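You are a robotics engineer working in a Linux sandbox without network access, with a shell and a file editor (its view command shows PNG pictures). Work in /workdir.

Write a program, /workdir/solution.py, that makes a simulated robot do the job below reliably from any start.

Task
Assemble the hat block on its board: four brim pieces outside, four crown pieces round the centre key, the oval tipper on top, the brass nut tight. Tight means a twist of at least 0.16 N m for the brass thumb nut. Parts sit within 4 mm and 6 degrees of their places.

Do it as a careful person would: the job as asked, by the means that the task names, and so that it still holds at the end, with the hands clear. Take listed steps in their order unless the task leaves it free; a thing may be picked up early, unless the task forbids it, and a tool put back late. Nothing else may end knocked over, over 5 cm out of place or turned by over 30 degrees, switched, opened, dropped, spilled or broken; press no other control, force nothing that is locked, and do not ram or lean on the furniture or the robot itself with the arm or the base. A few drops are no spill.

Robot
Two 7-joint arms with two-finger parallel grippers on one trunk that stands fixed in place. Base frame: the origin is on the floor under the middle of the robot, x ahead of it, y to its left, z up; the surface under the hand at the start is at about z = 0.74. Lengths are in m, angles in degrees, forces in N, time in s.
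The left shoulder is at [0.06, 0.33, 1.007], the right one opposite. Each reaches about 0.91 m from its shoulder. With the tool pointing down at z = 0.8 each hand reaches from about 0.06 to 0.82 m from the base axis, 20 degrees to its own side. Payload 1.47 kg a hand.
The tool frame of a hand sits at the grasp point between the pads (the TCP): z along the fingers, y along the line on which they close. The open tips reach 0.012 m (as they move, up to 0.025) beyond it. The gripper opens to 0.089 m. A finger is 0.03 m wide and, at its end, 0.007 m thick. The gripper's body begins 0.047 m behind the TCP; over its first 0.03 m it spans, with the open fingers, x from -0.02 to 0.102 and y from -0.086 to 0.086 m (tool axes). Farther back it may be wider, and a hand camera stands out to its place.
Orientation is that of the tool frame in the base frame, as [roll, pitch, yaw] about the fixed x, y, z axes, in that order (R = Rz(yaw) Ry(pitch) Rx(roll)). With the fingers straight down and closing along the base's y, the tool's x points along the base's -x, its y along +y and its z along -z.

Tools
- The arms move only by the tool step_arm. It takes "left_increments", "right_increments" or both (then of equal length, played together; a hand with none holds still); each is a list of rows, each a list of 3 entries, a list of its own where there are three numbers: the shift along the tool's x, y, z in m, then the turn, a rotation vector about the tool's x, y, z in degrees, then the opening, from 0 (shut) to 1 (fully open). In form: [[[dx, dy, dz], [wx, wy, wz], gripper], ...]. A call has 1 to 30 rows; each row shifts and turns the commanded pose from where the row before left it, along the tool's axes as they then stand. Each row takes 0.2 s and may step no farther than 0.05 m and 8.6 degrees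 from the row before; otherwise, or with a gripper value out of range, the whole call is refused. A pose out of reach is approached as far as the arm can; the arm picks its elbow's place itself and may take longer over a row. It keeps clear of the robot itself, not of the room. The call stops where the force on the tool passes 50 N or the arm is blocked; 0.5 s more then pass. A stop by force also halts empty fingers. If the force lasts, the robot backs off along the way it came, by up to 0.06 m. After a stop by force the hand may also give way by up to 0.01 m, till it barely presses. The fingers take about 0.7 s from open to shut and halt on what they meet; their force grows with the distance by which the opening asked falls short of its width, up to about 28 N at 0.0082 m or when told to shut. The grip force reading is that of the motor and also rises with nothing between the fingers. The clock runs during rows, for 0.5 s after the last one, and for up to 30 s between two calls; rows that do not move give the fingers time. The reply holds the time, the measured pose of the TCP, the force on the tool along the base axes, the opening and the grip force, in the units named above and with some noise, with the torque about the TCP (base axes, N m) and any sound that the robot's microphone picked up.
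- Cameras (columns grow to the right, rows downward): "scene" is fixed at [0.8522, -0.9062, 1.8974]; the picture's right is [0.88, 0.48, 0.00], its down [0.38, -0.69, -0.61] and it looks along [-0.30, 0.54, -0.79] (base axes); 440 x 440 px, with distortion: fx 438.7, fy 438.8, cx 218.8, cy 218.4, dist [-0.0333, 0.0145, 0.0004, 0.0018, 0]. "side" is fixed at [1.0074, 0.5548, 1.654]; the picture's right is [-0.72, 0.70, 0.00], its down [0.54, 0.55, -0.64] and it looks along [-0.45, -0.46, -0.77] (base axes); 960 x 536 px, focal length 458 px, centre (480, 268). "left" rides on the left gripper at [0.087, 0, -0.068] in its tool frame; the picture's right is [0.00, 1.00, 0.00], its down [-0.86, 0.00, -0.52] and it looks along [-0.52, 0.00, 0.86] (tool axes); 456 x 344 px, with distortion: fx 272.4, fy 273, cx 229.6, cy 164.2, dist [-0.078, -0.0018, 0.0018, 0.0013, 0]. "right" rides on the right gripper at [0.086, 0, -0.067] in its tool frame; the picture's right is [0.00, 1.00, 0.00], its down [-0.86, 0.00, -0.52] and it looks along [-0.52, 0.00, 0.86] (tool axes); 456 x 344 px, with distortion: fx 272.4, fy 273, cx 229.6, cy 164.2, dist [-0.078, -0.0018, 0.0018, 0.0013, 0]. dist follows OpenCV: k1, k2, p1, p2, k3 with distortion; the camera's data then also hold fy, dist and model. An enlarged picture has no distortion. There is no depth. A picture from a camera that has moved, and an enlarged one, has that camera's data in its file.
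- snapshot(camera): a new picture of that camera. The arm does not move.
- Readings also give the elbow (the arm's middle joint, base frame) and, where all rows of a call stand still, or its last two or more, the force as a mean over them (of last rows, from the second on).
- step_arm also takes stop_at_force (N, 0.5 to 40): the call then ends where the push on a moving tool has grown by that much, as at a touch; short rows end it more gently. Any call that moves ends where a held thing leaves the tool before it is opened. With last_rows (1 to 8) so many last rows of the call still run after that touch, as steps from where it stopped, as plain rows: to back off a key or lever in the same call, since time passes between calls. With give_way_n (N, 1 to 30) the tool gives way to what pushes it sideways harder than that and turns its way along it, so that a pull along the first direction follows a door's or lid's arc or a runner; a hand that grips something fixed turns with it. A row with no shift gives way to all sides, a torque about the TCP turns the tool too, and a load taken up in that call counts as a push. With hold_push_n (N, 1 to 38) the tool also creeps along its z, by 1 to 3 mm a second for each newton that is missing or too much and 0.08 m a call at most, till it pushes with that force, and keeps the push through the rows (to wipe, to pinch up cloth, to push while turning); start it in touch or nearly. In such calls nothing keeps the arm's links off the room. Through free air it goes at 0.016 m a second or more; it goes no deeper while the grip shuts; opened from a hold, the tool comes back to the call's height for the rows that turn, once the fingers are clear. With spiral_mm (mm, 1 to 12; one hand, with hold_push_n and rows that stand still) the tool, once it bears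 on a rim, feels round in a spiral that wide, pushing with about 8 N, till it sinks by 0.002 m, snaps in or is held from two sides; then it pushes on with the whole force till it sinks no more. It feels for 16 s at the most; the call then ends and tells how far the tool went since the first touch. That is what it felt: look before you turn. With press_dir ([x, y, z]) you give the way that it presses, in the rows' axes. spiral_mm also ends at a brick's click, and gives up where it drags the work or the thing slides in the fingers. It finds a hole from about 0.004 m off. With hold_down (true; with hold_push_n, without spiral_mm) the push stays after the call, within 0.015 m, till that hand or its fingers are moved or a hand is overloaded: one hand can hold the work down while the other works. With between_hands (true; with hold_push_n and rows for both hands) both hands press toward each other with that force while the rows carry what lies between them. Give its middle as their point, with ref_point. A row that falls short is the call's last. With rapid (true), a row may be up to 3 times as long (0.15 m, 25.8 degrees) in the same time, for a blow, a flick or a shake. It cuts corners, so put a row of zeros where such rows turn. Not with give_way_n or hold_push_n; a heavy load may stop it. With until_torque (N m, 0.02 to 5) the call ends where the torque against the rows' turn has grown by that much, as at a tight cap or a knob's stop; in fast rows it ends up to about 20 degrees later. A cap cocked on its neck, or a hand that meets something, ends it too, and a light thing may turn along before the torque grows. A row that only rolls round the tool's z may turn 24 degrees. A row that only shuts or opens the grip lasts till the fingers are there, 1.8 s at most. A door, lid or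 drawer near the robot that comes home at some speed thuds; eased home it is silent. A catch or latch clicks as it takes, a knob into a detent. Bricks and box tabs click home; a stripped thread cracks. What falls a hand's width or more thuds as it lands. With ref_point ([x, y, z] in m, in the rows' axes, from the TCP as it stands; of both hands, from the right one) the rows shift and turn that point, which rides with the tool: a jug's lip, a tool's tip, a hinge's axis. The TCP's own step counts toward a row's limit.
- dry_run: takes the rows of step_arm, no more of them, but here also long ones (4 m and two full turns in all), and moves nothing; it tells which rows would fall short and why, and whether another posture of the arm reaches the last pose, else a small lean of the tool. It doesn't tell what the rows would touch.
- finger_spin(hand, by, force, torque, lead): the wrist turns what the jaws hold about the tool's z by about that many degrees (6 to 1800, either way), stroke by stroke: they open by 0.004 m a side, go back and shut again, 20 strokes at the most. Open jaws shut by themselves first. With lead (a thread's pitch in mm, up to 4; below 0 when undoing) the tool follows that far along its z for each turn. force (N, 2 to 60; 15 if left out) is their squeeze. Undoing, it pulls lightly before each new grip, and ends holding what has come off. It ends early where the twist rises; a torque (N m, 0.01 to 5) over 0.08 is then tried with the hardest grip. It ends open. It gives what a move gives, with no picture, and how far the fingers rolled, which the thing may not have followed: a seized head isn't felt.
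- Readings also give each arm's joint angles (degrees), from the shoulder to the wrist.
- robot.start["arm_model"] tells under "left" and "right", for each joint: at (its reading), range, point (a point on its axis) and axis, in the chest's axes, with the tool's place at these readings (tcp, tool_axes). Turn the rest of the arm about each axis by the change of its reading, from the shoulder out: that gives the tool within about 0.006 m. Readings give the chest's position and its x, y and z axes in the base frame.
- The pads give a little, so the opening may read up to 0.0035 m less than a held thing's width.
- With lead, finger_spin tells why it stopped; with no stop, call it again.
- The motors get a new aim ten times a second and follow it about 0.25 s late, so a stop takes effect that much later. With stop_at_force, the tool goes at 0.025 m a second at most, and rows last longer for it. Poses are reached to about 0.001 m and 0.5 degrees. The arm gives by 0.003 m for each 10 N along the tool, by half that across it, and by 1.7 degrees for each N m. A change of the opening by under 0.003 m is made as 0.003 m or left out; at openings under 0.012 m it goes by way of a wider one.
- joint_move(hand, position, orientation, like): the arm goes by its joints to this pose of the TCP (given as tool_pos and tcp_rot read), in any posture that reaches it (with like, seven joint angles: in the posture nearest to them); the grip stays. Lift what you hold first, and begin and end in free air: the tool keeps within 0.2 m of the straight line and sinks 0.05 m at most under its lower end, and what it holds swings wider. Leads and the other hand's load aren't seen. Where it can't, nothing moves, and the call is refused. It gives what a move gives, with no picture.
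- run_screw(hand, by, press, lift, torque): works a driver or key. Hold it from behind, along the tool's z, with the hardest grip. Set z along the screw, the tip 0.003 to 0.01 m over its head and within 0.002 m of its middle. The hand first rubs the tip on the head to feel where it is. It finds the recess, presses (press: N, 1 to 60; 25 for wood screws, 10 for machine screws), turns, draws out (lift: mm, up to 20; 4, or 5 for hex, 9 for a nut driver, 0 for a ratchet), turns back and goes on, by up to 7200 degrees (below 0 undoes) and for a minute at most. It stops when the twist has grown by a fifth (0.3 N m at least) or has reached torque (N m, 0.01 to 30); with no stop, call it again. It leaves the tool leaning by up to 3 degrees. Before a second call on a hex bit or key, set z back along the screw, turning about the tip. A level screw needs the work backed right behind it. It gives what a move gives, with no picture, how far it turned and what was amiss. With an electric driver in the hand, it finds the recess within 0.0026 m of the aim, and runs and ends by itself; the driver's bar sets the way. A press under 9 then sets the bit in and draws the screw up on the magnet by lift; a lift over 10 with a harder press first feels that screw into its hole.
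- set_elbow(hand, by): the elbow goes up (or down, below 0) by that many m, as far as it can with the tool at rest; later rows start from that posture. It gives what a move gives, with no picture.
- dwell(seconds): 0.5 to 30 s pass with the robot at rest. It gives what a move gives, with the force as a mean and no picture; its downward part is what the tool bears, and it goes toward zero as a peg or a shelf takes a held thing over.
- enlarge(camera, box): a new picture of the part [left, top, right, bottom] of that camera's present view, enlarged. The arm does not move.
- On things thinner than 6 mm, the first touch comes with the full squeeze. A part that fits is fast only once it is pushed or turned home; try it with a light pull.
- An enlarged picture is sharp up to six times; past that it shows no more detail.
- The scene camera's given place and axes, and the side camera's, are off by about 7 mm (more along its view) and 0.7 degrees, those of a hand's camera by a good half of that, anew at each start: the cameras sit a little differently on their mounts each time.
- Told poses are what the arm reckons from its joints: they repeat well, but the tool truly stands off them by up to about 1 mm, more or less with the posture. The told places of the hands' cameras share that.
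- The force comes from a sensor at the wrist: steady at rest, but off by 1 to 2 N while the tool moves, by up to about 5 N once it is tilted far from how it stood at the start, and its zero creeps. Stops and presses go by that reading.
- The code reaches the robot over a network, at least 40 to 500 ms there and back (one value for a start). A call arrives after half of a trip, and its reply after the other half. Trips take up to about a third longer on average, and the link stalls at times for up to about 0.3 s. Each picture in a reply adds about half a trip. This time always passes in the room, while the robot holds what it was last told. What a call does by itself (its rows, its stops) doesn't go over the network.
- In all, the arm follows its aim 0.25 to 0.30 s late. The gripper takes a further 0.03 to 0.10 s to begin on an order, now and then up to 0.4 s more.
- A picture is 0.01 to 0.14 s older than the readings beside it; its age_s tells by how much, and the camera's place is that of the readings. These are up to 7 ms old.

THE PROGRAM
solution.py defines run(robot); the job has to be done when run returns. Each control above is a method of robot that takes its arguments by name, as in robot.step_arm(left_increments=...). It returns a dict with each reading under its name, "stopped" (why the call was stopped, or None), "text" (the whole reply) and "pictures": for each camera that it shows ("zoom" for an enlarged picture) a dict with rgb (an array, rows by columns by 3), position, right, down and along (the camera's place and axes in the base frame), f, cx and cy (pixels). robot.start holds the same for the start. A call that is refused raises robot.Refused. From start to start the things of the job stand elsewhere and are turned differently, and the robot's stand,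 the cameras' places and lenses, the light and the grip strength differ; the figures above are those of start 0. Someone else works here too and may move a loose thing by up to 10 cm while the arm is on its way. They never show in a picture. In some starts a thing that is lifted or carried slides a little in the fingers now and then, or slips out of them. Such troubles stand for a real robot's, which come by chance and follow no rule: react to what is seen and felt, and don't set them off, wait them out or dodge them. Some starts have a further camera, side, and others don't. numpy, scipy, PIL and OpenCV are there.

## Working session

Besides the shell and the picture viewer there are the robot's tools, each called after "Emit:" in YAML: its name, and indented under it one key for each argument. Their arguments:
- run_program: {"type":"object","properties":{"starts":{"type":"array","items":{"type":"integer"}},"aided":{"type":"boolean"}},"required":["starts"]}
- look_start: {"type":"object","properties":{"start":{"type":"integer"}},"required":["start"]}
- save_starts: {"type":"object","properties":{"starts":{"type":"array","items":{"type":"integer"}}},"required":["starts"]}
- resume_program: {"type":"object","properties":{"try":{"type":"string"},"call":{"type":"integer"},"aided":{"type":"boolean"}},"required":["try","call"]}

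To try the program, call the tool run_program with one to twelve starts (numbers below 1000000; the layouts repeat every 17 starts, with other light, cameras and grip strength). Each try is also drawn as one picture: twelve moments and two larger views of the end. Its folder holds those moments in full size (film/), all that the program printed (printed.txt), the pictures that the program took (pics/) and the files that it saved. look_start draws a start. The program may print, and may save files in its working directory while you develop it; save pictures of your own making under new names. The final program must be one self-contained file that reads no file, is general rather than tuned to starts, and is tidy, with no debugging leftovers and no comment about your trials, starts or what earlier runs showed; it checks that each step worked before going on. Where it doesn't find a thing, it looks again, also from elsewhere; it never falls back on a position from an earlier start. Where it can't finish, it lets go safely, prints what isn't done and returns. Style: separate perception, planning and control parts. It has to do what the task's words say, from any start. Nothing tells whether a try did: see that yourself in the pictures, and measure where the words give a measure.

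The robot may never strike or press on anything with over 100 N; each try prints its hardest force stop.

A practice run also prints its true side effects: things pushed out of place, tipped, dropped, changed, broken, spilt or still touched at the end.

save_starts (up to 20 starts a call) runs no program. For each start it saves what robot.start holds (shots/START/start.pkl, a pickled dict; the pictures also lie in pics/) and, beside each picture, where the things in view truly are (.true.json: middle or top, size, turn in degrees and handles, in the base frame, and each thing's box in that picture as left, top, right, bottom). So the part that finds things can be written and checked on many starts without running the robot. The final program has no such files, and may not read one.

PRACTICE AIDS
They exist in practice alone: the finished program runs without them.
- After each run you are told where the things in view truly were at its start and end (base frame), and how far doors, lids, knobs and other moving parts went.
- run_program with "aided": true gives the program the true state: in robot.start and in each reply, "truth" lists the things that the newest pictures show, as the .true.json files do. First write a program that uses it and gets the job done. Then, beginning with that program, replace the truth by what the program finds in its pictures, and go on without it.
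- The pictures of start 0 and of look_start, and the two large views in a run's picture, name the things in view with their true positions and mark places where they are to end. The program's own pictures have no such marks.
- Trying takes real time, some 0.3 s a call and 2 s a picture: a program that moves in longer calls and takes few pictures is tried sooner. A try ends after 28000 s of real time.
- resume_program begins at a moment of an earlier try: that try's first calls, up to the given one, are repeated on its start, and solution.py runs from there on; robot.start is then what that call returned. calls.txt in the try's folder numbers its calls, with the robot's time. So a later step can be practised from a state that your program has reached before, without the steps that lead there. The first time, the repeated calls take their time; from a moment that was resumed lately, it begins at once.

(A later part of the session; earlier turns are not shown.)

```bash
    return spots[np.argsort(np.linalg.norm(spots - near[:2], axis=1))]


def resting(shape, pose):
    """The pose moved so that the shape rests on the level of the table with its middle over the origin."""
    thing = Thing(shape, pose)
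    return shifted(pose, -np.r_[thing.middle[:2], thing.raised])


def places_to_put(scene, hand, grip, stance):
    """Poses on the table, well within the hand's reach, at which it can put down a thing in its stance."""
    rest, load = resting(stance.shape, stance.pose), Thing(stance.shape, inverse(grip.pose))
    size = np.linalg.norm(apply(rest, stance.shape.vertices)[:, :2], axis=1).max()
    tool = rest @ grip.pose
    if slant_of(tool) > STEEPEST or not clear_of((), apply(tool, gripper_solid(grip.width + 0.014).skin), 0):
        return
    for spot in free_places(scene, size, (scene.board.middle + SHOULDERS[hand]) / 2)[:120:3]:
        for twist in (0, 45, -45, 90, -90, 130, -130):
            place = flat_pose(*spot, 0, heading_of(hand, spot) + twist * DEG - split_turn(tool)[0]) @ rest
            if passable(hand, place @ grip.pose, grip.width + 0.014, scene.things, load, 3 * MM, 0.03 * UP):
                yield place


def stances(thing):
    """The ways in which a part could be put down, the best first: upright, on the nearest side, or as it is."""
    poses = [np.eye(4)] if lean_of(thing.pose) < 20 * DEG else [np.eye(4), squared(thing.pose), thing.pose]
    return [Thing(thing.shape, pose) for pose in poses]


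def handy_place(scene, hand, grip, stance, wanted=()):
    """A place for a part in the hand from which it can be dealt with, or else a wanted one can; or None."""
    for place in itertools.islice(places_to_put(scene, hand, grip, stance), 60):
        thing = Thing(stance.shape, place)
        after = scene.supposing(thing)
        if wanted:
            handy = any(itertools.islice(direct_moves(after, wanted, Counter(), True), 1 + len(wanted)))
        else:
            handy = (plan_seating(after, [thing], Counter()) if thing.standing
                     else lean_of(place) > 120 * DEG or plan_tipping(after, thing, Counter(), False))
        if handy:
            return place
    return None


def plan_shift(scene, thing, failures, cramped, wanted=()):
    """A way to move a part to a handy place on the table, or None."""
    ranked = sorted(takes(thing, True, failures), key=lambda option: option[0])
    for stance in stances(thing):
        fitting = ((hand, grip) for _, hand, grip in ranked if slant_of(stance.pose @ grip.pose) < STEEPEST)
        options = ((hand, grip, opening_for(hand, thing, grip, scene.things, cramped)) for hand, grip in fitting)
        for hand, grip, opening in itertools.islice((option for option in options if option[2]), 4):
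            place = handy_place(scene.without(thing), hand, grip, stance, wanted)
            if place is not None:
                return Move(hand, thing, grip, opening, place, False)
    return None


class Stroke:
    """A plan to move a part that cannot be gripped by bearing on it with the fingertips.

    Each leg is a push in newtons and the tool's poses; the first pose is where the tips touch the part.
    """

    GAP = 0.02

    def __init__(self, hand, thing, legs, kind):
        self.hand, self.thing, self.legs = hand, thing, legs
        self.means = hand, kind


def plan_stroke(scene, thing, way, legs, kind, failures, margin):
    """The best way for the fingertips' trailing edge to follow legs of points that lead this way, or None."""
    gripper, options = gripper_solid(Stroke.GAP), []
    others = nearby([other for other in scene.things if other is not thing], thing.pose)
    for hand, flip, slant in itertools.product(HANDS, (1, -1), (0, 12, 24, -12)):
        outward = unit((thing.middle - SHOULDERS[hand]) * (1, 1, 0))
        tool = turned(tool_pose((0, 0, 0), np.arctan2(*(flip * way)[1::-1])), np.cross(outward, UP) * slant * DEG, 0 * UP)
        tips = apply(tool, gripper.tips)
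        lead = tips @ (UP + 0.7 * way)
        edge = tips[lead < lead.min() + 2 * MM].mean(axis=0)
        poses = [(push, [shifted(tool, point - edge) for point in points]) for push, points in legs]
        cost = abs(slant) / 10 + 0.3 * (flip < 0) + strain(hand, poses[0][1][0]) + failures[hand, kind]
        if failures[hand, kind] < 3 and tool[:3, 2] @ way < 0.25:
            options.append((cost, hand, poses))
    for _, hand, poses in sorted(options, key=lambda option: option[0]):
        path = [pose for _, leg in poses for pose in leg]
        if (all(passable(hand, pose, Stroke.GAP, others, None, margin, 0.03 * UP) for pose in (path[0], path[-1]))
                and all(clear_of(others, apply(pose, gripper.skin), margin) for pose in path[::4])):
            return Stroke(hand, thing, poses, kind)
    return None


def plan_tipping(scene, thing, failures, cramped):
    """A way to stand a fallen part up: bear on the upper rim of its underside and draw that over the lower rim."""
    lean, way = lean_of(thing.pose), unit(-thing.pose[:3, 2] * (1, 1, 0))
    underside = thing.skin[thing.shape.skin[:, 2] < 0.1 * MM]
    rim, pivot = (underside[abs(underside[:, 2] - end) < 1.5 * MM].mean(axis=0)
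                  for end in (underside[:, 2].max(), underside[:, 2].min()))
    axis, lever = np.cross(UP, way), thing.middle - pivot
    if not 60 * DEG < lean < 110 * DEG or pivot[2] > TABLE_Z + 5 * MM or abs((rim - pivot) @ axis) > 0.012:
        return None
    others = nearby([other for other in scene.things if other is not thing], thing.pose)
    sweeps = [apply(turned(np.eye(4), axis * share * lean, pivot), thing.skin) + 3 * MM * UP for share in (0.4, 0.7, 1)]
    obstacles = [other for other in others if not cramped or other.shape not in (TIPPER, NUT)]
    if not (all(other.distance(points) > (0 if cramped else 4 * MM) for points in sweeps for other in others)
            and within_haunts(scene, sweeps[-1], -0.02).all()):
        return None
    balance, touch = np.arctan2(-lever @ way, lever[2]), rim + 8 * MM * thing.pose[:3, 2]

    def arc(start, end):
        return [apply(turned(np.eye(4), axis * angle, pivot), touch) for angle in np.linspace(start, end, 18)]

    last = arc(0, balance)[-1]
    beyond = (sweeps[-1] @ way).max() + 0.012 - last @ way
    legs = [(8, arc(0, 0.7 * balance)), (3, arc(0.7 * balance, balance)[2::3]),
            (0, [last + way * step for step in np.linspace(0, beyond, 12)[1:]])]
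    return plan_stroke(scene, thing, way, legs, "tipping", failures, 0 if cramped else 3 * MM)


def plan_dragging(scene, thing, failures):
    """A way to drag a fallen part off what it lies on, or to where there is room to stand it up."""
    top = thing.skin[np.linalg.norm((thing.skin - thing.middle)[:, :2], axis=1) < 0.015]
    touch = np.r_[thing.middle[:2], top[:, 2].max()]
    rest, flat = scene.without(thing), resting(thing.shape, squared(thing.pose))
    others = nearby(rest.things, thing.pose)
    for length, heading in itertools.product((0.04, 0.07, 0.1, 0.14, 0.18, 0.23), np.arange(0, 360, 30) * DEG):
        way = np.array([np.cos(heading), np.sin(heading), 0])
        after = Thing(thing.shape, shifted(flat, (touch + length * way) * (1, 1, 0)))
        room = [min(other.distance(thing.skin + way * step) for other in others) for step in np.arange(0, length, 0.01)]
        if (min(room) > min(room[0], 3 * MM) - 3 * MM and clear_of(others, after.skin + 3 * MM * UP, 8 * MM)
                and within_haunts(scene, after.corners, -0.01).all()
                and (after.standing or plan_tipping(rest.supposing(after), after, Counter(), False))):
            points = [touch + way * (step - PAD_HALF_WIDTH) for step in np.arange(0, length + 5 * MM, 4 * MM)]
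            legs = [(8, points[start:start + 25]) for start in range(0, len(points), 25)]
            stroke = plan_stroke(scene, thing, way, legs, "dragging", failures, 2 * MM)
            if stroke:
                return stroke
    return None


def direct_moves(scene, things, failures, cramped):
    """Moves that seat one of these parts or bring it nearer to that, the best first; None stands for each that fails."""
    due = [thing for thing in things if len(scene.mounted) >= PARTS.index(thing.shape)]
    yield plan_seating(scene, due, failures, cramped)
    for thing in things:
        yield plan_tipping(scene, thing, failures, cramped)
    for thing in things:
        yield plan_shift(scene, thing, failures, cramped)
        yield None if thing.standing else plan_dragging(scene, thing, failures)


def possible_moves(scene, shape, failures):
    """Moves towards mounting a part of this shape, the most direct first; None stands for each that fails.

    A loose part that lies on the board is dealt with first. Last comes clearing other parts out of the way.
    """
    strays = [thing for thing in scene.loose if not thing.standing and scene.board.distance(thing.skin) < 0.025]
    things = strays or [thing for thing in scene.loose if thing.shape is shape]
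    for cramped in (False, True):
        yield from direct_moves(scene, things, failures, cramped)
    for other in scene.loose:
        if other not in things and any(direct_moves(scene.without(other), things, failures, False)):
            yield plan_shift(scene, other, failures, True, wanted=things)
    last = max(scene.mounted, key=lambda thing: PARTS.index(thing.shape), default=None)
    if last and last.shape is not NUT and (strays or PARTS.index(last.shape) > PARTS.index(shape)):
        yield plan_shift(scene, last, failures, True)
''')
sub(L,"    obstacles = [other for other in others if not cramped or other.shape not in (TIPPER, NUT)]\n","")
sub(L,"TRAVEL_Z = TABLE_Z + 0.18\n","STEEPEST = 46 * DEG\nTRAVEL_Z = TABLE_Z + 0.18\n")
sub(L,"or np.pi - lean_of(grip.pose) > 4 * DEG","or slant_of(grip.pose) > 4 * DEG")
sub(L,'''def slant_of(tool):
    return np.pi - lean_of(tool)


''','')
sub(G,"def squared(pose):",'''def slant_of(tool):
    return np.pi - lean_of(tool)


def squared(pose):''')

# ---------------- control
between(C,"    def ascend(self):","    def travel(self",'''    def ascend(self):
        """Rises to where the hand and its load pass over everything."""
        for pose in rise(self.hand, self.pose, self.load):
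            self.glide(pose)

''')
between(C,"    def descend(self","    def set_gap",'''    def descend(self, target):
        """Comes down from above to a pose near other things."""
        path = rise(self.hand, target, self.load)[::-1]
        for pose in path[:1]:
            self.glide(pose)
        for pose in [*path[1:], target]:
            self.creep(pose)

    def stroke(self, legs):
        """Touches down at the first pose and follows the legs, each with its downward push."""
        start = legs[0][1][0]
        self.descend(shifted(start, 0.012 * UP))
        if not self.feel(shifted(start, -0.012 * UP), 1.5 * MM, 3):
            raise Trouble("the fingertips did not find the part")
        for push, poses in legs:
            sunk = (self.aim - start)[2, 3] * UP
            options = {"hold_push_n": push, "press_dir": self.downward()} if push else {"stop_at_force": 10}
            stopped = self.step([shifted(pose, sunk) for pose in poses], **options)
            if stopped:
                raise Trouble(f"a stroke was stopped ({stopped})")
            start = poses[-1]

''')
sub(C,"press_dir=(-UP @ self.aim[:3, :3]).tolist())","press_dir=self.downward())")
sub(C,'''    def held(self):''','''    def downward(self):
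        return (-UP @ self.aim[:3, :3]).tolist()

    def held(self):''')
sub(C,'''            raise Touch("the hand touched something on its way")
''','''            raise Touch("the hand touched something on its way")
        if pose_gap(self.pose, target)[0] > 6 * MM:
            raise Trouble("the hand fell short of its aim")
''')
sub(C,'''    @property
    def force(self):
        return np.array(self.rig.readings[self.hand + "_wrist_force"])

''','')

# ---------------- job
between(J,"    def work(self):","    def unmounted",'''    def work(self):
        """Goes on step by step until the nut is tight, taking stock anew after each trouble."""
        self.get_bearings()
        attempts, troubled, checked = Counter(), False, False
        while not self.tight:
            attempts[len(self.scene.mounted)] += 1
            if attempts[len(self.scene.mounted)] > self.PATIENCE:
                raise Impasse("the work does not get any further")
            try:
                if troubled:
                    self.take_stock()
                if troubled or not checked:
                    self.inspect()
                troubled, checked = False, True
                self.advance()
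            except Trouble as trouble:
                troubled = True
                print(f"Looking again, because {trouble}.")

    def advance(self):
        """Makes one move towards the finished hat block."""
        shapes = self.unmounted()
        if not shapes:
            self.tighten()
            return
        move = self.plan(shapes[0])
        self.arm = self.rig.arms[move.hand]
        self.failures[move.means] += 1
        if isinstance(move, Stroke):
            self.nudge(move)
            return
        self.take(move)
        if move.seating:
            self.seat(move.goal)
            self.failures.clear()
        else:
            self.put_down(move.goal)

''')
sub(J,"    PATIENCE = 10\n","    PATIENCE = 16\n")
between(J,"    def search(self):","    def check_load",'''    def search(self):
        """Looks over the whole table, each time from other places, until the board and the next part are found."""
        scene = self.scene
        for _ in range(3):
            board_known = scene.update(self.survey())
            for hint in scene.hints[:2]:
                if set(scene.missing()) - {HAT}:
                    self.arm = self.rig.arms[nearest_hand(hint)]
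                    self.look_around(hint)
            missing = Counter(scene.missing())
            lacking = [shape for shape in self.unmounted()[:1] if missing[shape] == self.unmounted().count(shape)]
            if board_known and not lacking:
                return
        raise Impasse(f"the {lacking[0].name if board_known else BOARD.name} was not found")

    def take_stock(self):
        """Frees the hand and finds out where everything is now."""
        point = self.arm.pose[:3, 3]
        self.put_aside()
        if not self.look_around(point) or set(self.scene.missing()) - {HAT}:
            self.search()

    def inspect(self, newest=None):
        """Checks from above that the board is where it was and that the parts on it are in their places.

        After a part was put in, it and its like may have shifted; after a trouble, any part may have.
        """
        scene = self.scene
        self.arm.travel(overview(self.arm.hand, scene))
        views = self.arm.look(scene.board.corners, tiles=2)
        shaken = [thing for thing in scene.mounted if thing is newest
                  or newest and {thing.shape, newest.shape} == {LONG_BRIM, SHORT_BRIM}]
        if not scene.measure_assembly(views, turn=0.3 if newest else 1 if scene.mounted else 3, shaken=shaken):
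            raise Trouble("the board is not where it was")
        locked = scene.on_board(TIPPER)
        for thing in scene.mounted:
            if locked and thing.shape not in (TIPPER, NUT):
                continue
            sure = sureness(views, thing, scene.things)
            if sure is not None and sure < 0.7 and thing.shape not in ON_SPINDLE:
                sure = scene.measure_part(views, thing)
            if sure is not None and sure < (0.2 if thing.shape in ON_SPINDLE and thing is not newest else 0.35):
                scene.forget(thing)
                raise Trouble(f"the {thing.shape.name} is not seen in its seat")
            if not (scene.sits_well(thing) if thing is newest else scene.sits_well(thing, 3.8 * MM, 5 * DEG)):
                scene.forget(thing)
                scene.loose.append(thing)
                print(f"The {thing.shape.name} does not sit well.")

    def plan(self, shape):
        if not any(thing.shape is shape for thing in self.scene.loose):
            self.search()
        move = next(filter(None, possible_moves(self.scene, shape, self.failures)), None)
        if not move:
            self.failures.clear()
            self.scene.loose = [thing for thing in self.scene.loose if thing.shape is not shape and thing.standing]
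            raise Trouble(f"no way was found to take the {shape.name}")
        return move

    def look_closely(self, thing, spread=2.0, needed=False):
        """Measures a part from where the hand stands, and forgets it if it is no longer there."""
        sure = self.scene.measure_part(self.arm.look(), thing, spread)
        if needed if sure is None else sure < LOOSE_SURE:
            self.scene.forget(thing)
            raise Trouble(f"the {thing.shape.name} is not where it was")

    def go_over(self, pose):
        self.arm.travel(pose)
        self.arm.glide(([pose] + rise(self.arm.hand, pose))[-1])

    # Handling

    def take(self, move):
        """Looks at the part from close by, grips it and lifts it."""
        arm, thing, grip = self.arm, move.thing, move.grip
        way_out, self.grip = grip.way_out(thing), grip
        self.go_over(shifted(thing.pose @ grip.pose, way_out))
        self.look_closely(thing)
        arm.set_gap(move.opening)
        arm.descend(shifted(thing.pose @ grip.pose, way_out))
        self.look_closely(thing, spread=0.4, needed=True)
        arm.creep(shifted(thing.pose @ grip.pose, way_out - 0.012 * unit(way_out)))
        arm.creep(thing.pose @ grip.pose)
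        arm.set_gap(0)
        self.scene.forget(thing)
        if abs(arm.gap + 1.5 * MM - grip.width) > 5 * MM:
            arm.set_gap(move.opening)
            raise Trouble(f"the fingers did not close on the {thing.shape.name} as they should")
        arm.load = Thing(thing.shape, inverse(arm.pose) @ thing.pose)
        arm.glide(shifted(arm.aim, 0.02 * UP))

    def nudge(self, stroke):
        """Tips a fallen part up or drags it, and looks how it lies then."""
        arm, thing, planned = self.arm, stroke.thing, stroke.thing.pose
        self.go_over(stroke.legs[0][1][0])
        self.look_closely(thing)
        arm.set_gap(Stroke.GAP)
        self.scene.forget(thing)
        arm.stroke([(push, [thing.pose @ inverse(planned) @ pose for pose in poses]) for push, poses in stroke.legs])
        self.take_stock()
        self.inspect()

''')
sub(J,"self.grip.width, 0)","self.grip.width)")
sub(J,"key = self.scene.mounted[-1].pose","key = self.scene.on_board(KEY).pose")
sub(J,'''        self.arm.let_go(RELEASE_SPARE)
        self.arm.creep(shifted(self.arm.aim, approach_height(thing.shape) * UP))
''','''        self.withdraw(thing, RELEASE_SPARE)
''')
between(J,"    def put_down(self","    def nut_height",'''    def withdraw(self, thing, spare):
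        """Opens the fingers a little and draws them off the part."""
        way_out = self.present_grip().way_out(thing)
        self.arm.let_go(spare)
        self.arm.creep(shifted(self.arm.aim, way_out))

    def put_down(self, place):
        """Sets the part in the hand down on the table."""
        arm, thing = self.arm, Thing(self.arm.load.shape, place)
        arm.travel(shifted(place @ inverse(arm.load.pose), 0.02 * UP))
        self.check_load(arm.look())
        tool = place @ inverse(arm.load.pose)
        arm.descend(shifted(tool, 0.05 * UP))
        if not arm.feel(shifted(tool, 0.01 * UP)):
            arm.feel(shifted(tool, -0.02 * UP), 1.5 * MM, 4)
        self.scene.add([thing])
        self.withdraw(thing, 6 * MM)

    def put_aside(self):
        """Puts down what a trouble has left in the hand, if possible where it can be taken anew."""
        arm, scene = self.arm, self.scene
        if arm.load:
            arm.ascend()
            self.check_load(arm.look())
            (held,), grip = arm.held(), self.present_grip()
            handy = (handy_place(scene, arm.hand, grip, stance) for stance in stances(held))
            possible = (place for stance in stances(held) for place in places_to_put(scene, arm.hand, grip, stance))
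            roomy = (shifted(resting(held.shape, held.pose), (*spot, 0)) for size in (held.shape.radius, 0.03, 0)
                     for spot in free_places(scene, size, held.middle))
            self.put_down(next(place for place in itertools.chain(handy, possible, roomy) if place is not None))

''')
sub(J,"nut = self.scene.mounted[-1]\n        height","nut = self.scene.on_board(NUT)\n        height")
sub(J,"self.scene.mounted.remove(nut)","self.scene.forget(nut)")
sub(J,"arm, nut = self.arm, self.scene.mounted[-1]","arm, nut = self.arm, self.scene.on_board(NUT)")
sub(J,"position = nut.pose[:3, 3] + self.grip.pose[2, 3] * UP","position = nut.pose[:3, 3] + grips_for(NUT, False)[0].pose[2, 3] * UP")
sub(J,"approach_height(NUT) * UP","0.04 * UP")

# ---------------- debug
sub(D,"def _move(m):\n","Arm.force = property(lambda s: np.array(s.rig.readings[s.hand + '_wrist_force']))\ndef _move(m):\n    if isinstance(m, Stroke): return 'STROKE %s %s %s at %s slant %.0f to %s' % (m.thing.shape.name, *m.means, m.thing.middle.round(3), slant_of(m.legs[0][1][0]) / DEG, m.legs[-1][1][-1][:3, 3].round(3))\n")
sub(D,"def _plan(r, job, shape): _S['grip'] = r.grip.pose; log(","def _plan(r, job, shape): _S['grip'] = r.grip.pose if isinstance(r, Move) else None; log(")
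sub(D,"'FETCH%s' % m.goal[:2, 3].round(2))","'FETCH%s lean %.0f->%.0f' % (m.goal[:2, 3].round(2), lean_of(m.thing.pose) / DEG, lean_of(m.goal) / DEG))")
sub(D,"_wrap(Scene, 'measure_loose', _loose)","_wrap(Scene, 'measure_part', _loose)\n_wrap(globals(), 'find_anyhow', lambda r, tr, shape, g: log('FALLEN', shape.name, '%.2f' % r[0], r[1] and (r[1].middle.round(3), r[1].pose[2, :3].round(2), '%.0f' % (r[1].raised * 1e3)), 'spots', np.round(tr.spots, 2).tolist(), len(g), 'TRUTH', [(t['centre'], t.get('tilt')) for t in _S['truth'] if _NAMES.get(t['name']) is shape], 'cpu %.1f' % _S['cpu']))")
sub(D,"sureness(views, sc.mounted[-1], sc.things) or -1), _true_rel().split","sureness(views, sc.on_board(NUT), sc.things) or -1), _true_rel().split")
sub(D,"def _loose(r, sc, views, thing, held=(), **k):","def _loose(r, sc, views, thing, *a, **k):")
sub(D,"    log('  TRUTH', ' '","    if not a[0].startswith('Not done'): log('  TRUTH', ' '")
EOF
python3 /tmp/e.py && dev/build.sh debug && (python3 dev/t4.py 0 1 2 3 4 5 6 7 8 > /tmp/o1 & python3 dev/t4.py 9 10 11 12 13 14 15 16 > /tmp/o2; wait; cat /tmp/o1 /tmp/o2 | cut -c1-420)
```

```text
0 3s long brim l c0.0 p0 r0 at(0,11) o73  | long brim l c0.0 p0 r0 at(0,11) o73  | short bri l c0.5 p8 r-0 at(7,-1) o73  | short bri l c0.5 p-8 r-0 at(7,-1) o73  | short cro r c0.0 p0 r0 at(-4,-0) o77  | short cro r c0.0 p0 r0 at(-4,0) o77  | long crow r c0.3 p0 r0 at(14,3) o75  | long crow r c0.3 p0 r0 at(14,3) o75  | centre ke r c0.0 p0 r0 at(0,-0) o44  | tipper r c0.0 p0 r0 at(-0,0) o74  | thumb nut r c0.0 p0 r0 a
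1 1s 
2 1s tipper r c1.6 p22 r-0 at(2,-0) o74 
3 2s 
4 1s 
5 1s short bri l c3.9 p30 r-0 at(-3,-44) o73 
6 2s short bri l c4.5 p38 r-0 at(3,-27) o73 FETCH[0.4  0.24]
7 1s 
8 1s short bri l c1.5 p15 r-0 at(5,17) o73  | long crow r c1.6 p22 r-0 at(1,3) o75 
9 3s 
10 1s 
11 1s 
12 2s 
13 1s short bri l c1.6 p22 r-0 at(7,2) o73 
14 1s 
15 1s 
16 1s 
```

```bash
cd /workdir && wc -l src/* && cat src/0_head.py src/1_geometry.py
```

```text
    35 src/0_head.py
   377 src/1_geometry.py
   786 src/2_perception.py
   516 src/3_planning.py
   227 src/4_control.py
   394 src/5_job.py
  2335 total
"""Assembles the hat block: brim pieces, crown pieces, centre key, tipper and thumb nut.

The file has five parts: geometry (models of the things and of the gripper), perception
(finding and measuring them in pictures), planning (grips, paths and viewpoints), control
(moving the arms) and the job itself. Lengths are in metres and poses are 4x4 matrices.
"""
import copy
import itertools
from collections import Counter
from functools import cached_property, lru_cache, partial

import cv2
import numpy as np
from scipy.ndimage import gaussian_filter1d, uniform_filter
from scipy.spatial import ConvexHull
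from scipy.spatial.transform import Rotation

MM = 0.001
DEG = np.pi / 180
UP = np.array([0.0, 0.0, 1.0])
HANDS = ("left", "right")
TABLE_Z = 0.74


class Trouble(Exception):
    """A step did not work; the scene has to be looked at again before going on."""


class Touch(Trouble):
    """The hand or its load met something where the way ought to be free."""


class Impasse(Exception):
    """The job cannot be finished."""


# ======================================================================================
# Geometry
# ======================================================================================

def unit(v):
    return v / np.maximum(np.linalg.norm(v, axis=-1, keepdims=True), 1e-12)


def wrap(angle):
    return (angle + np.pi) % (2 * np.pi) - np.pi


def make_pose(position=(0, 0, 0), turn=(0, 0, 0)):
    """The pose with this position and rotation vector."""
    pose = np.eye(4)
    pose[:3, :3] = cv2.Rodrigues(np.array(turn, float))[0]
    pose[:3, 3] = position
    return pose


def flat_pose(x, y, z, yaw):
    return make_pose((x, y, z), (0, 0, yaw))


def inverse(pose):
    result = np.eye(4)
    result[:3, :3] = pose[:3, :3].T
    result[:3, 3] = -pose[:3, :3].T @ pose[:3, 3]
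    return result


def apply(pose, points):
    return np.asarray(points) @ pose[:3, :3].T + pose[:3, 3]


def shifted(pose, shift):
    return make_pose(shift) @ pose


def turned(pose, turn, pivot):
    """The pose turned by a rotation vector (base axes) about a point."""
    return make_pose(pivot, turn) @ make_pose(-np.asarray(pivot)) @ pose


def turn_between(start, end):
    """The rotation vector, in base axes, that turns one pose's axes into the other's."""
    return Rotation.from_matrix(end[:3, :3] @ start[:3, :3].T).as_rotvec()


def trued(pose):
    """The pose with its axes made square again, so that rounding errors do not build up."""
    return make_pose(pose[:3, 3], turn_between(np.eye(4), pose))


def pose_gap(first, second):
    """The distance and the angle between two poses."""
    return (np.linalg.norm(first[:3, 3] - second[:3, 3]),
            np.linalg.norm(turn_between(first, second)))


def yaw_of(pose):
    return np.arctan2(pose[1, 0], pose[0, 0])


def lean_of(pose):
    return np.arccos(np.clip(pose[2, 2], -1, 1))


def slant_of(tool):
    return np.pi - lean_of(tool)


def squared(pose):
    """The pose turned the shortest way so that one of its axes is upright."""
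    axes = np.r_[pose[:3, :3].T, -pose[:3, :3].T]
    nearest = axes[np.argmax(axes[:, 2])]
    return turned(pose, unit(np.cross(nearest, UP)) * np.arccos(min(nearest[2], 1)), pose[:3, 3])


def tool_pose(position, yaw, pitch=0.0, roll=0.0):
    """A downward tool with its camera side towards yaw; pitch swings the fingers that way."""
    return (make_pose(position, (0, 0, yaw)) @ make_pose(turn=(np.pi, 0, 0))
            @ make_pose(turn=(0, pitch, 0)) @ make_pose(turn=(roll, 0, 0)))


def split_turn(pose):
    """A downward tool's yaw, and the rotation vector (tool axes) that tilts it from upright."""
    axis = np.cross(-UP, pose[:3, 2])
    tilt = make_pose(turn=unit(axis) * np.arctan2(np.linalg.norm(axis), -pose[2, 2]))
    upright = inverse(tilt) @ pose
    return yaw_of(upright), upright[:3, :3].T @ turn_between(np.eye(4), tilt)


def oval(a, b, count=72, span=None, power=2.0):
    """Points on a (super)ellipse, all round or over a span of its parameter."""
    t = np.linspace(*span, count) if span else np.arange(count) * 2 * np.pi / count
    c, s = np.cos(t), np.sin(t)
    return np.c_[a * np.sign(c) * abs(c) ** (2 / power), b * np.sign(s) * abs(s) ** (2 / power)]


def rectangle(a, b):
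    return np.array([[a, b], [-a, b], [-a, -b], [a, -b]], float)


def level(outline, z):
    """An outline given in millimetres, as points in metres at that height."""
    return np.c_[outline, np.full(len(outline), z)] * MM


def loft(rings, below=-UP, above=UP):
    """The edges of a surface through closed rings: both ends and both neighbouring normals."""
    here = np.array(rings)
    ahead = np.roll(here, -1, axis=1)
    sides = unit(np.cross(ahead[1:] - here[:-1], here[1:] - ahead[:-1]))
    size = (1,) + here.shape[1:]
    faces = np.concatenate([np.broadcast_to(below, size), sides, np.broadcast_to(above, size)])
    round_edges = np.stack([here, ahead, faces[:-1], faces[1:]], axis=2)
    up_edges = np.stack([here[:-1], here[1:], sides, np.roll(sides, 1, axis=1)], axis=2)
    return np.r_[round_edges.reshape(-1, 4, 3), up_edges.reshape(-1, 4, 3)]


def split_edges(edges, longest):
    counts = np.ceil(np.linalg.norm(edges[:, 1] - edges[:, 0], axis=1) / longest).astype(int)
    result = np.repeat(edges, counts, axis=0)
    step = (result[:, 1] - result[:, 0]) / np.repeat(counts, counts)[:, None]
    result[:, 0] += step * np.concatenate([np.arange(count) for count in counts])[:, None]
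    result[:, 1] = result[:, 0] + step
    return result


class Solid:
    """A union of convex hulls, for clearances and lines of sight."""

    def __init__(self, clouds, spacing=4 * MM):
        hulls = [ConvexHull(np.reshape(cloud, (-1, 3))) for cloud in clouds]
        self.planes = [np.unique(hull.equations.round(6), axis=0) for hull in hulls]
        self.corners = [hull.points[hull.vertices] for hull in hulls]
        self.vertices = np.concatenate(self.corners)
        self.low, self.high = self.vertices.min(axis=0), self.vertices.max(axis=0)
        self.middle = (self.low + self.high) / 2
        self.radius = np.linalg.norm(self.vertices - self.middle, axis=1).max()
        self.skin = self._skin(hulls, spacing)

    @staticmethod
    def _skin(hulls, spacing):
        points = [hull.points[hull.vertices] for hull in hulls]
        for triangle in (t for hull in hulls for t in hull.points[hull.simplices]):
            count = int(np.ptp(triangle, axis=0).max() / spacing * 1.5) + 1
            i, j = np.triu_indices(count + 1)
            points.append(np.c_[i, j - i, count - j] @ triangle / count)
        points = np.concatenate(points)
        return points[np.unique(np.round(points / spacing), axis=0, return_index=True)[1]]

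    def distance(self, points):
        """How far the points are outside at least; negative inside."""
        return np.min([(points @ p[:, :3].T + p[:, 3]).max(axis=1) for p in self.planes], axis=0)

    def hides(self, points, eye, grow):
        """Which points the solid, grown by a margin, hides from the eye."""
        hidden = np.zeros(len(points), bool)
        rays = points - eye
        miss = np.linalg.norm(np.cross(unit(rays), self.middle - eye), axis=1)
        near = np.flatnonzero(miss < self.radius + max(grow, 0))
        for planes in self.planes if len(near) else ():
            speed = rays[near] @ planes[:, :3].T
            speed[speed == 0] = 1e-12
            crossing = (grow - planes[:, :3] @ eye - planes[:, 3]) / speed
            enters = np.where(speed < 0, crossing, 0).max(axis=1)
            leaves = np.where(speed > 0, crossing, 1).min(axis=1)
            hidden[near] |= np.maximum(enters, 0) < np.minimum(leaves, 1)
        return hidden


class Shape(Solid):
    """A kind of thing. Its frame is at the middle of its underside, turned as on the board."""

    def __init__(self, name, colour, edges, clouds, seat=(0, 0, 0), period=360):
        super().__init__(clouds)
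        self.name, self.colour = name, colour
        self.seat, self.period = np.array(seat) * MM, period * DEG
        self.edges = split_edges(edges, 6 * MM)
        start, end, first, second = self.edges.transpose(1, 0, 2)
        self.creased = (first * second).sum(axis=1) < np.cos(35 * DEG)
        self.convex = (np.cross(first, second) * (end - start)).sum(axis=1) < 1e-9

    def facets(self, count):
        """Points spread over the outside, with the normal at each."""
        points = np.random.default_rng(0).permutation(self.skin)
        normals = unit(np.stack([self.distance(points + step) - self.distance(points - step) for step in np.eye(3) * MM], 1))
        outside = self.distance(points + 2 * MM * normals) > 1.5 * MM
        return points[outside][:count], normals[outside][:count]


FLOOR, LIP_TOP, SPINDLE_TOP = 20.3, 27.3, 154.0
THREAD_START, THREAD_LEAD = 7.7, 1.25
CROWN_PROFILE = ((0, 1.0), (25, 0.998), (50, 0.99), (70, 0.961), (84, 0.901), (94, 0.802), (100, 0.66))
BRIM_INNER, BRIM_WIDTH = np.array([102.6, 86.6]), 49.9


def board_shape():
    def lip(a, b, width):
        profile = ((width, FLOOR), (width, LIP_TOP - 1), (width - 1, LIP_TOP), (1, LIP_TOP),
                   (0, LIP_TOP - 1), (0, FLOOR))
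        rings = [level(oval(a + out, b + out, 96), z) for out, z in profile]
        return loft(rings, below=UP)[:96 * len(rings)]

    def rod(*profile):
        return [level(oval(radius, radius, 24), z) for radius, z in profile]

    spindle = rod((4, FLOOR + 8), (4, SPINDLE_TOP - 1), (3, SPINDLE_TOP))
    edges = np.r_[lip(153.55, 137.55, 4.25)[96:], lip(98, 82, 3.55), loft(spindle)[24:]]
    plate = [level(oval(159, 143, 32), z) for z in (0, LIP_TOP)]
    return Shape("board", "dark", edges, [plate, spindle], period=180)


def brim_shape(name, span, seat):
    def rings(count):
        def band(inset, z):
            outer = oval(*(BRIM_INNER + BRIM_WIDTH - inset), count, span)
            inner = oval(*(BRIM_INNER + inset), count, span)
            return level(np.r_[outer, inner[::-1]] - seat, z)
        return np.array([band(0, 0), band(0, 20), band(3, 23)])

    count = int((span[1] - span[0]) / (14 * DEG)) + 2
    coarse = rings(count)
    clouds = [coarse[:, [i, i + 1, -1 - i, -2 - i]] for i in range(count - 1)]
    return Shape(name, "red", loft(rings(25)), clouds, (*seat, FLOOR))


def crown_shape(name, outline, seat):
    def rings(count):
        return [level(outline(97 * s, 81 * s, count) - seat, z) for z, s in CROWN_PROFILE]
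    return Shape(name, "wood", loft(rings(25)), [rings(11)], (*seat, FLOOR))


def long_crown_outline(a, b, count):
    end = np.arcsin(27.5 / b)
    return oval(a, b, count, (end, np.pi - end))


def short_crown_outline(a, b, count):
    end = np.arcsin(27.35 / b)
    return np.r_[oval(a, b, count // 2, (-end, end)), [[30.5, 27.35], [30.5, -27.35]]]


def key_shape():
    body = [level(rectangle(30, 27), z) for z in (0, 100)]
    tenon = [level(rectangle(14.8, 10.8), z) for z in (100, 117)]
    bore = loft([level(oval(4.6, 4.6, 24), z) for z in (117, 110)], below=UP)[:24]
    edges = np.r_[loft(body), loft(tenon, below=UP), bore]
    return Shape("centre key", "wood", edges, [body, tenon], (0, 0, FLOOR), 180)


def tipper_shape():
    def rings(count):
        profile = ((0, 0), (0, 12.5), (1.8, 17.5), (5.8, 20.9))
        return [level(oval(62 - inset, 26 - inset, count, power=2.66), z) for inset, z in profile]
    slot = loft([level(rectangle(15.6, 11.6), z) for z in (20.9, 0)], below=UP)[:4]
    return Shape("tipper", "red", np.r_[loft(rings(72)), slot], [rings(20)], (0, 0, FLOOR + 100), 180)


def nut_shape():
    def rings(count):
        profile = ((18.9, 5.9), (18.9, 18), (16.2, 20.3))
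        return [level(oval(radius, radius, count), z) for radius, z in profile]
    collar = level(oval(15, 15, 16), 0)
    return Shape("thumb nut", "brass", loft(rings(48)), [[collar, *rings(16)]], (0, 0, FLOOR + 121), 10)


def hat_shape():
    brim = [level(oval(132, 132, 20), z) for z in (0, 16)]
    crown = [level(oval(97, 97, 20), z) for z in (0, 106)]
    return Shape("hat", "purple", loft(brim), [brim, crown], period=10)


BOARD = board_shape()
LONG_BRIM = brim_shape("long brim piece", (34.02 * DEG, 145.98 * DEG), (0, 100))
SHORT_BRIM = brim_shape("short brim piece", (-33.48 * DEG, 33.48 * DEG), (120, 0))
SHORT_CROWN = crown_shape("short crown piece", short_crown_outline, (62, 0))
LONG_CROWN = crown_shape("long crown piece", long_crown_outline, (0, 51))
KEY = key_shape()
TIPPER = tipper_shape()
NUT = nut_shape()
HAT = hat_shape()
PARTS = (LONG_BRIM, LONG_BRIM, SHORT_BRIM, SHORT_BRIM, SHORT_CROWN, SHORT_CROWN,
         LONG_CROWN, LONG_CROWN, KEY, TIPPER, NUT)
TALL = (SHORT_CROWN, LONG_CROWN, KEY)
FLAT_SIDED = (SHORT_CROWN, KEY)
ON_SPINDLE = (KEY, TIPPER, NUT)

FULL_GAP = 0.089
PAD_HALF_WIDTH = 0.015
CAMERA_IN_TOOL = np.array([0.087, 0.0, -0.068])
CAMERA_LEAN = 31.1 * DEG
CAMERA_SIGHT = np.array([-np.sin(CAMERA_LEAN), 0, np.cos(CAMERA_LEAN)])


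def tip_reach(gap):
    """How far the fingertips stand beyond the TCP; they swing forward as they shut."""
    return np.sqrt(0.055 ** 2 - (gap / 2 - 0.009) ** 2) - 0.03004


def gripper_solid(gap):
    return _gripper_solid(round(gap / (2 * MM)) * 2)


@lru_cache(maxsize=None)
def _gripper_solid(gap):
    def slab(*points):
        return np.array([(s * x, y, z) for x, y, z in points for s in (1, -1)]) * MM

    pad, tip = gap / 2, tip_reach(gap * MM) / MM
    bend = (73 + 0.38 * (gap - 55), -53 - 0.2 * (gap - 55))
    pivot = [(7, pad + 31, tip - 56), (7, pad + 22, tip - 66)]
    finger = slab((15.3, pad, tip), (15.3, pad + 7.5, tip), (9.5, pad + 13.5, tip - 9),
                  (15.3, pad, tip - 39), (15.3, pad + 7.5, tip - 39), *pivot)
    inner_link = slab((14.5, pad + 5, tip - 40), (14.5, pad + 16.5, tip - 42), (14.5, 18, -60), (14.5, 32, -60))
    outer_link = slab(*pivot, (7, *bend), (7, 50, -80))
    palm = np.r_[level(oval(19, 47, 16, power=4), -47), level(oval(22, 52.5, 16, power=4), -56),
                 level(oval(37, 50, 16, power=3), -150)]
    wrist = [level(oval(48, 56, 12), z) for z in (-150, -260)]
    box = [level(rectangle(13, 16) - (42, 0), z) for z in (-79, -122)]
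    camera = np.r_[level(rectangle(6, 14) + (96, 0), -62), level(rectangle(19, 14) + (91, 0), -75),
                   level(rectangle(19, 14) + (91, 0), -102)]
    stalk = slab((8, 84, -86), (8, 90, -98), (8, 30, -116), (8, 30, -132))[:, [1, 0, 2]]
    jaws = [part * (1, side, 1) for part in (finger, inner_link, outer_link) for side in (1, -1)]
    solid = Solid(jaws + [palm, wrist, box, camera, stalk], spacing=3 * MM)
    solid.skin = solid.skin[solid.skin[:, 2] > -0.125]
    solid.tips = solid.vertices[solid.vertices[:, 2] > (tip - 1) * MM]
    solid.in_view = solid.corners[:len(jaws) + 1]
    return solid


class Thing:
    """A thing in the scene, at its last measured pose."""

    def __init__(self, shape, pose):
        self.shape, self.pose = shape, pose

    @property
    def middle(self):
        return apply(self.pose, self.shape.middle)

    @property
    def corners(self):
        return apply(self.pose, self.shape.vertices)

    @property
    def skin(self):
        return apply(self.pose, self.shape.skin)

    @property
    def raised(self):
        """How far its lowest point is above the table."""
        return self.corners[:, 2].min() - TABLE_Z

    @property
    def standing(self):
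        return lean_of(self.pose) < 4 * DEG and self.middle[2] < TABLE_Z + self.shape.middle[2] + 4 * MM

    def offset_from(self, pose):
        """How far the thing's middle is from where that pose would have it, and how far it is turned."""
        turns = np.arange(0, 2 * np.pi - 0.01, self.shape.period)
        angle = min(pose_gap(self.pose, pose @ flat_pose(0, 0, 0, turn))[1] for turn in turns)
        return np.linalg.norm(self.middle - apply(pose, self.shape.middle)), angle

    def distance(self, points, limit=0.03):
        """The least distance of any of the points from the thing, up to a limit."""
        local = apply(inverse(self.pose), points)
        near = ((local > self.shape.low - limit) & (local < self.shape.high + limit)).all(axis=1)
        return min(limit, self.shape.distance(local[near]).min()) if near.any() else limit

    def hides(self, points, eye, grow):
        to_local = inverse(self.pose)
        return self.shape.hides(apply(to_local, points), apply(to_local, eye), grow)
```

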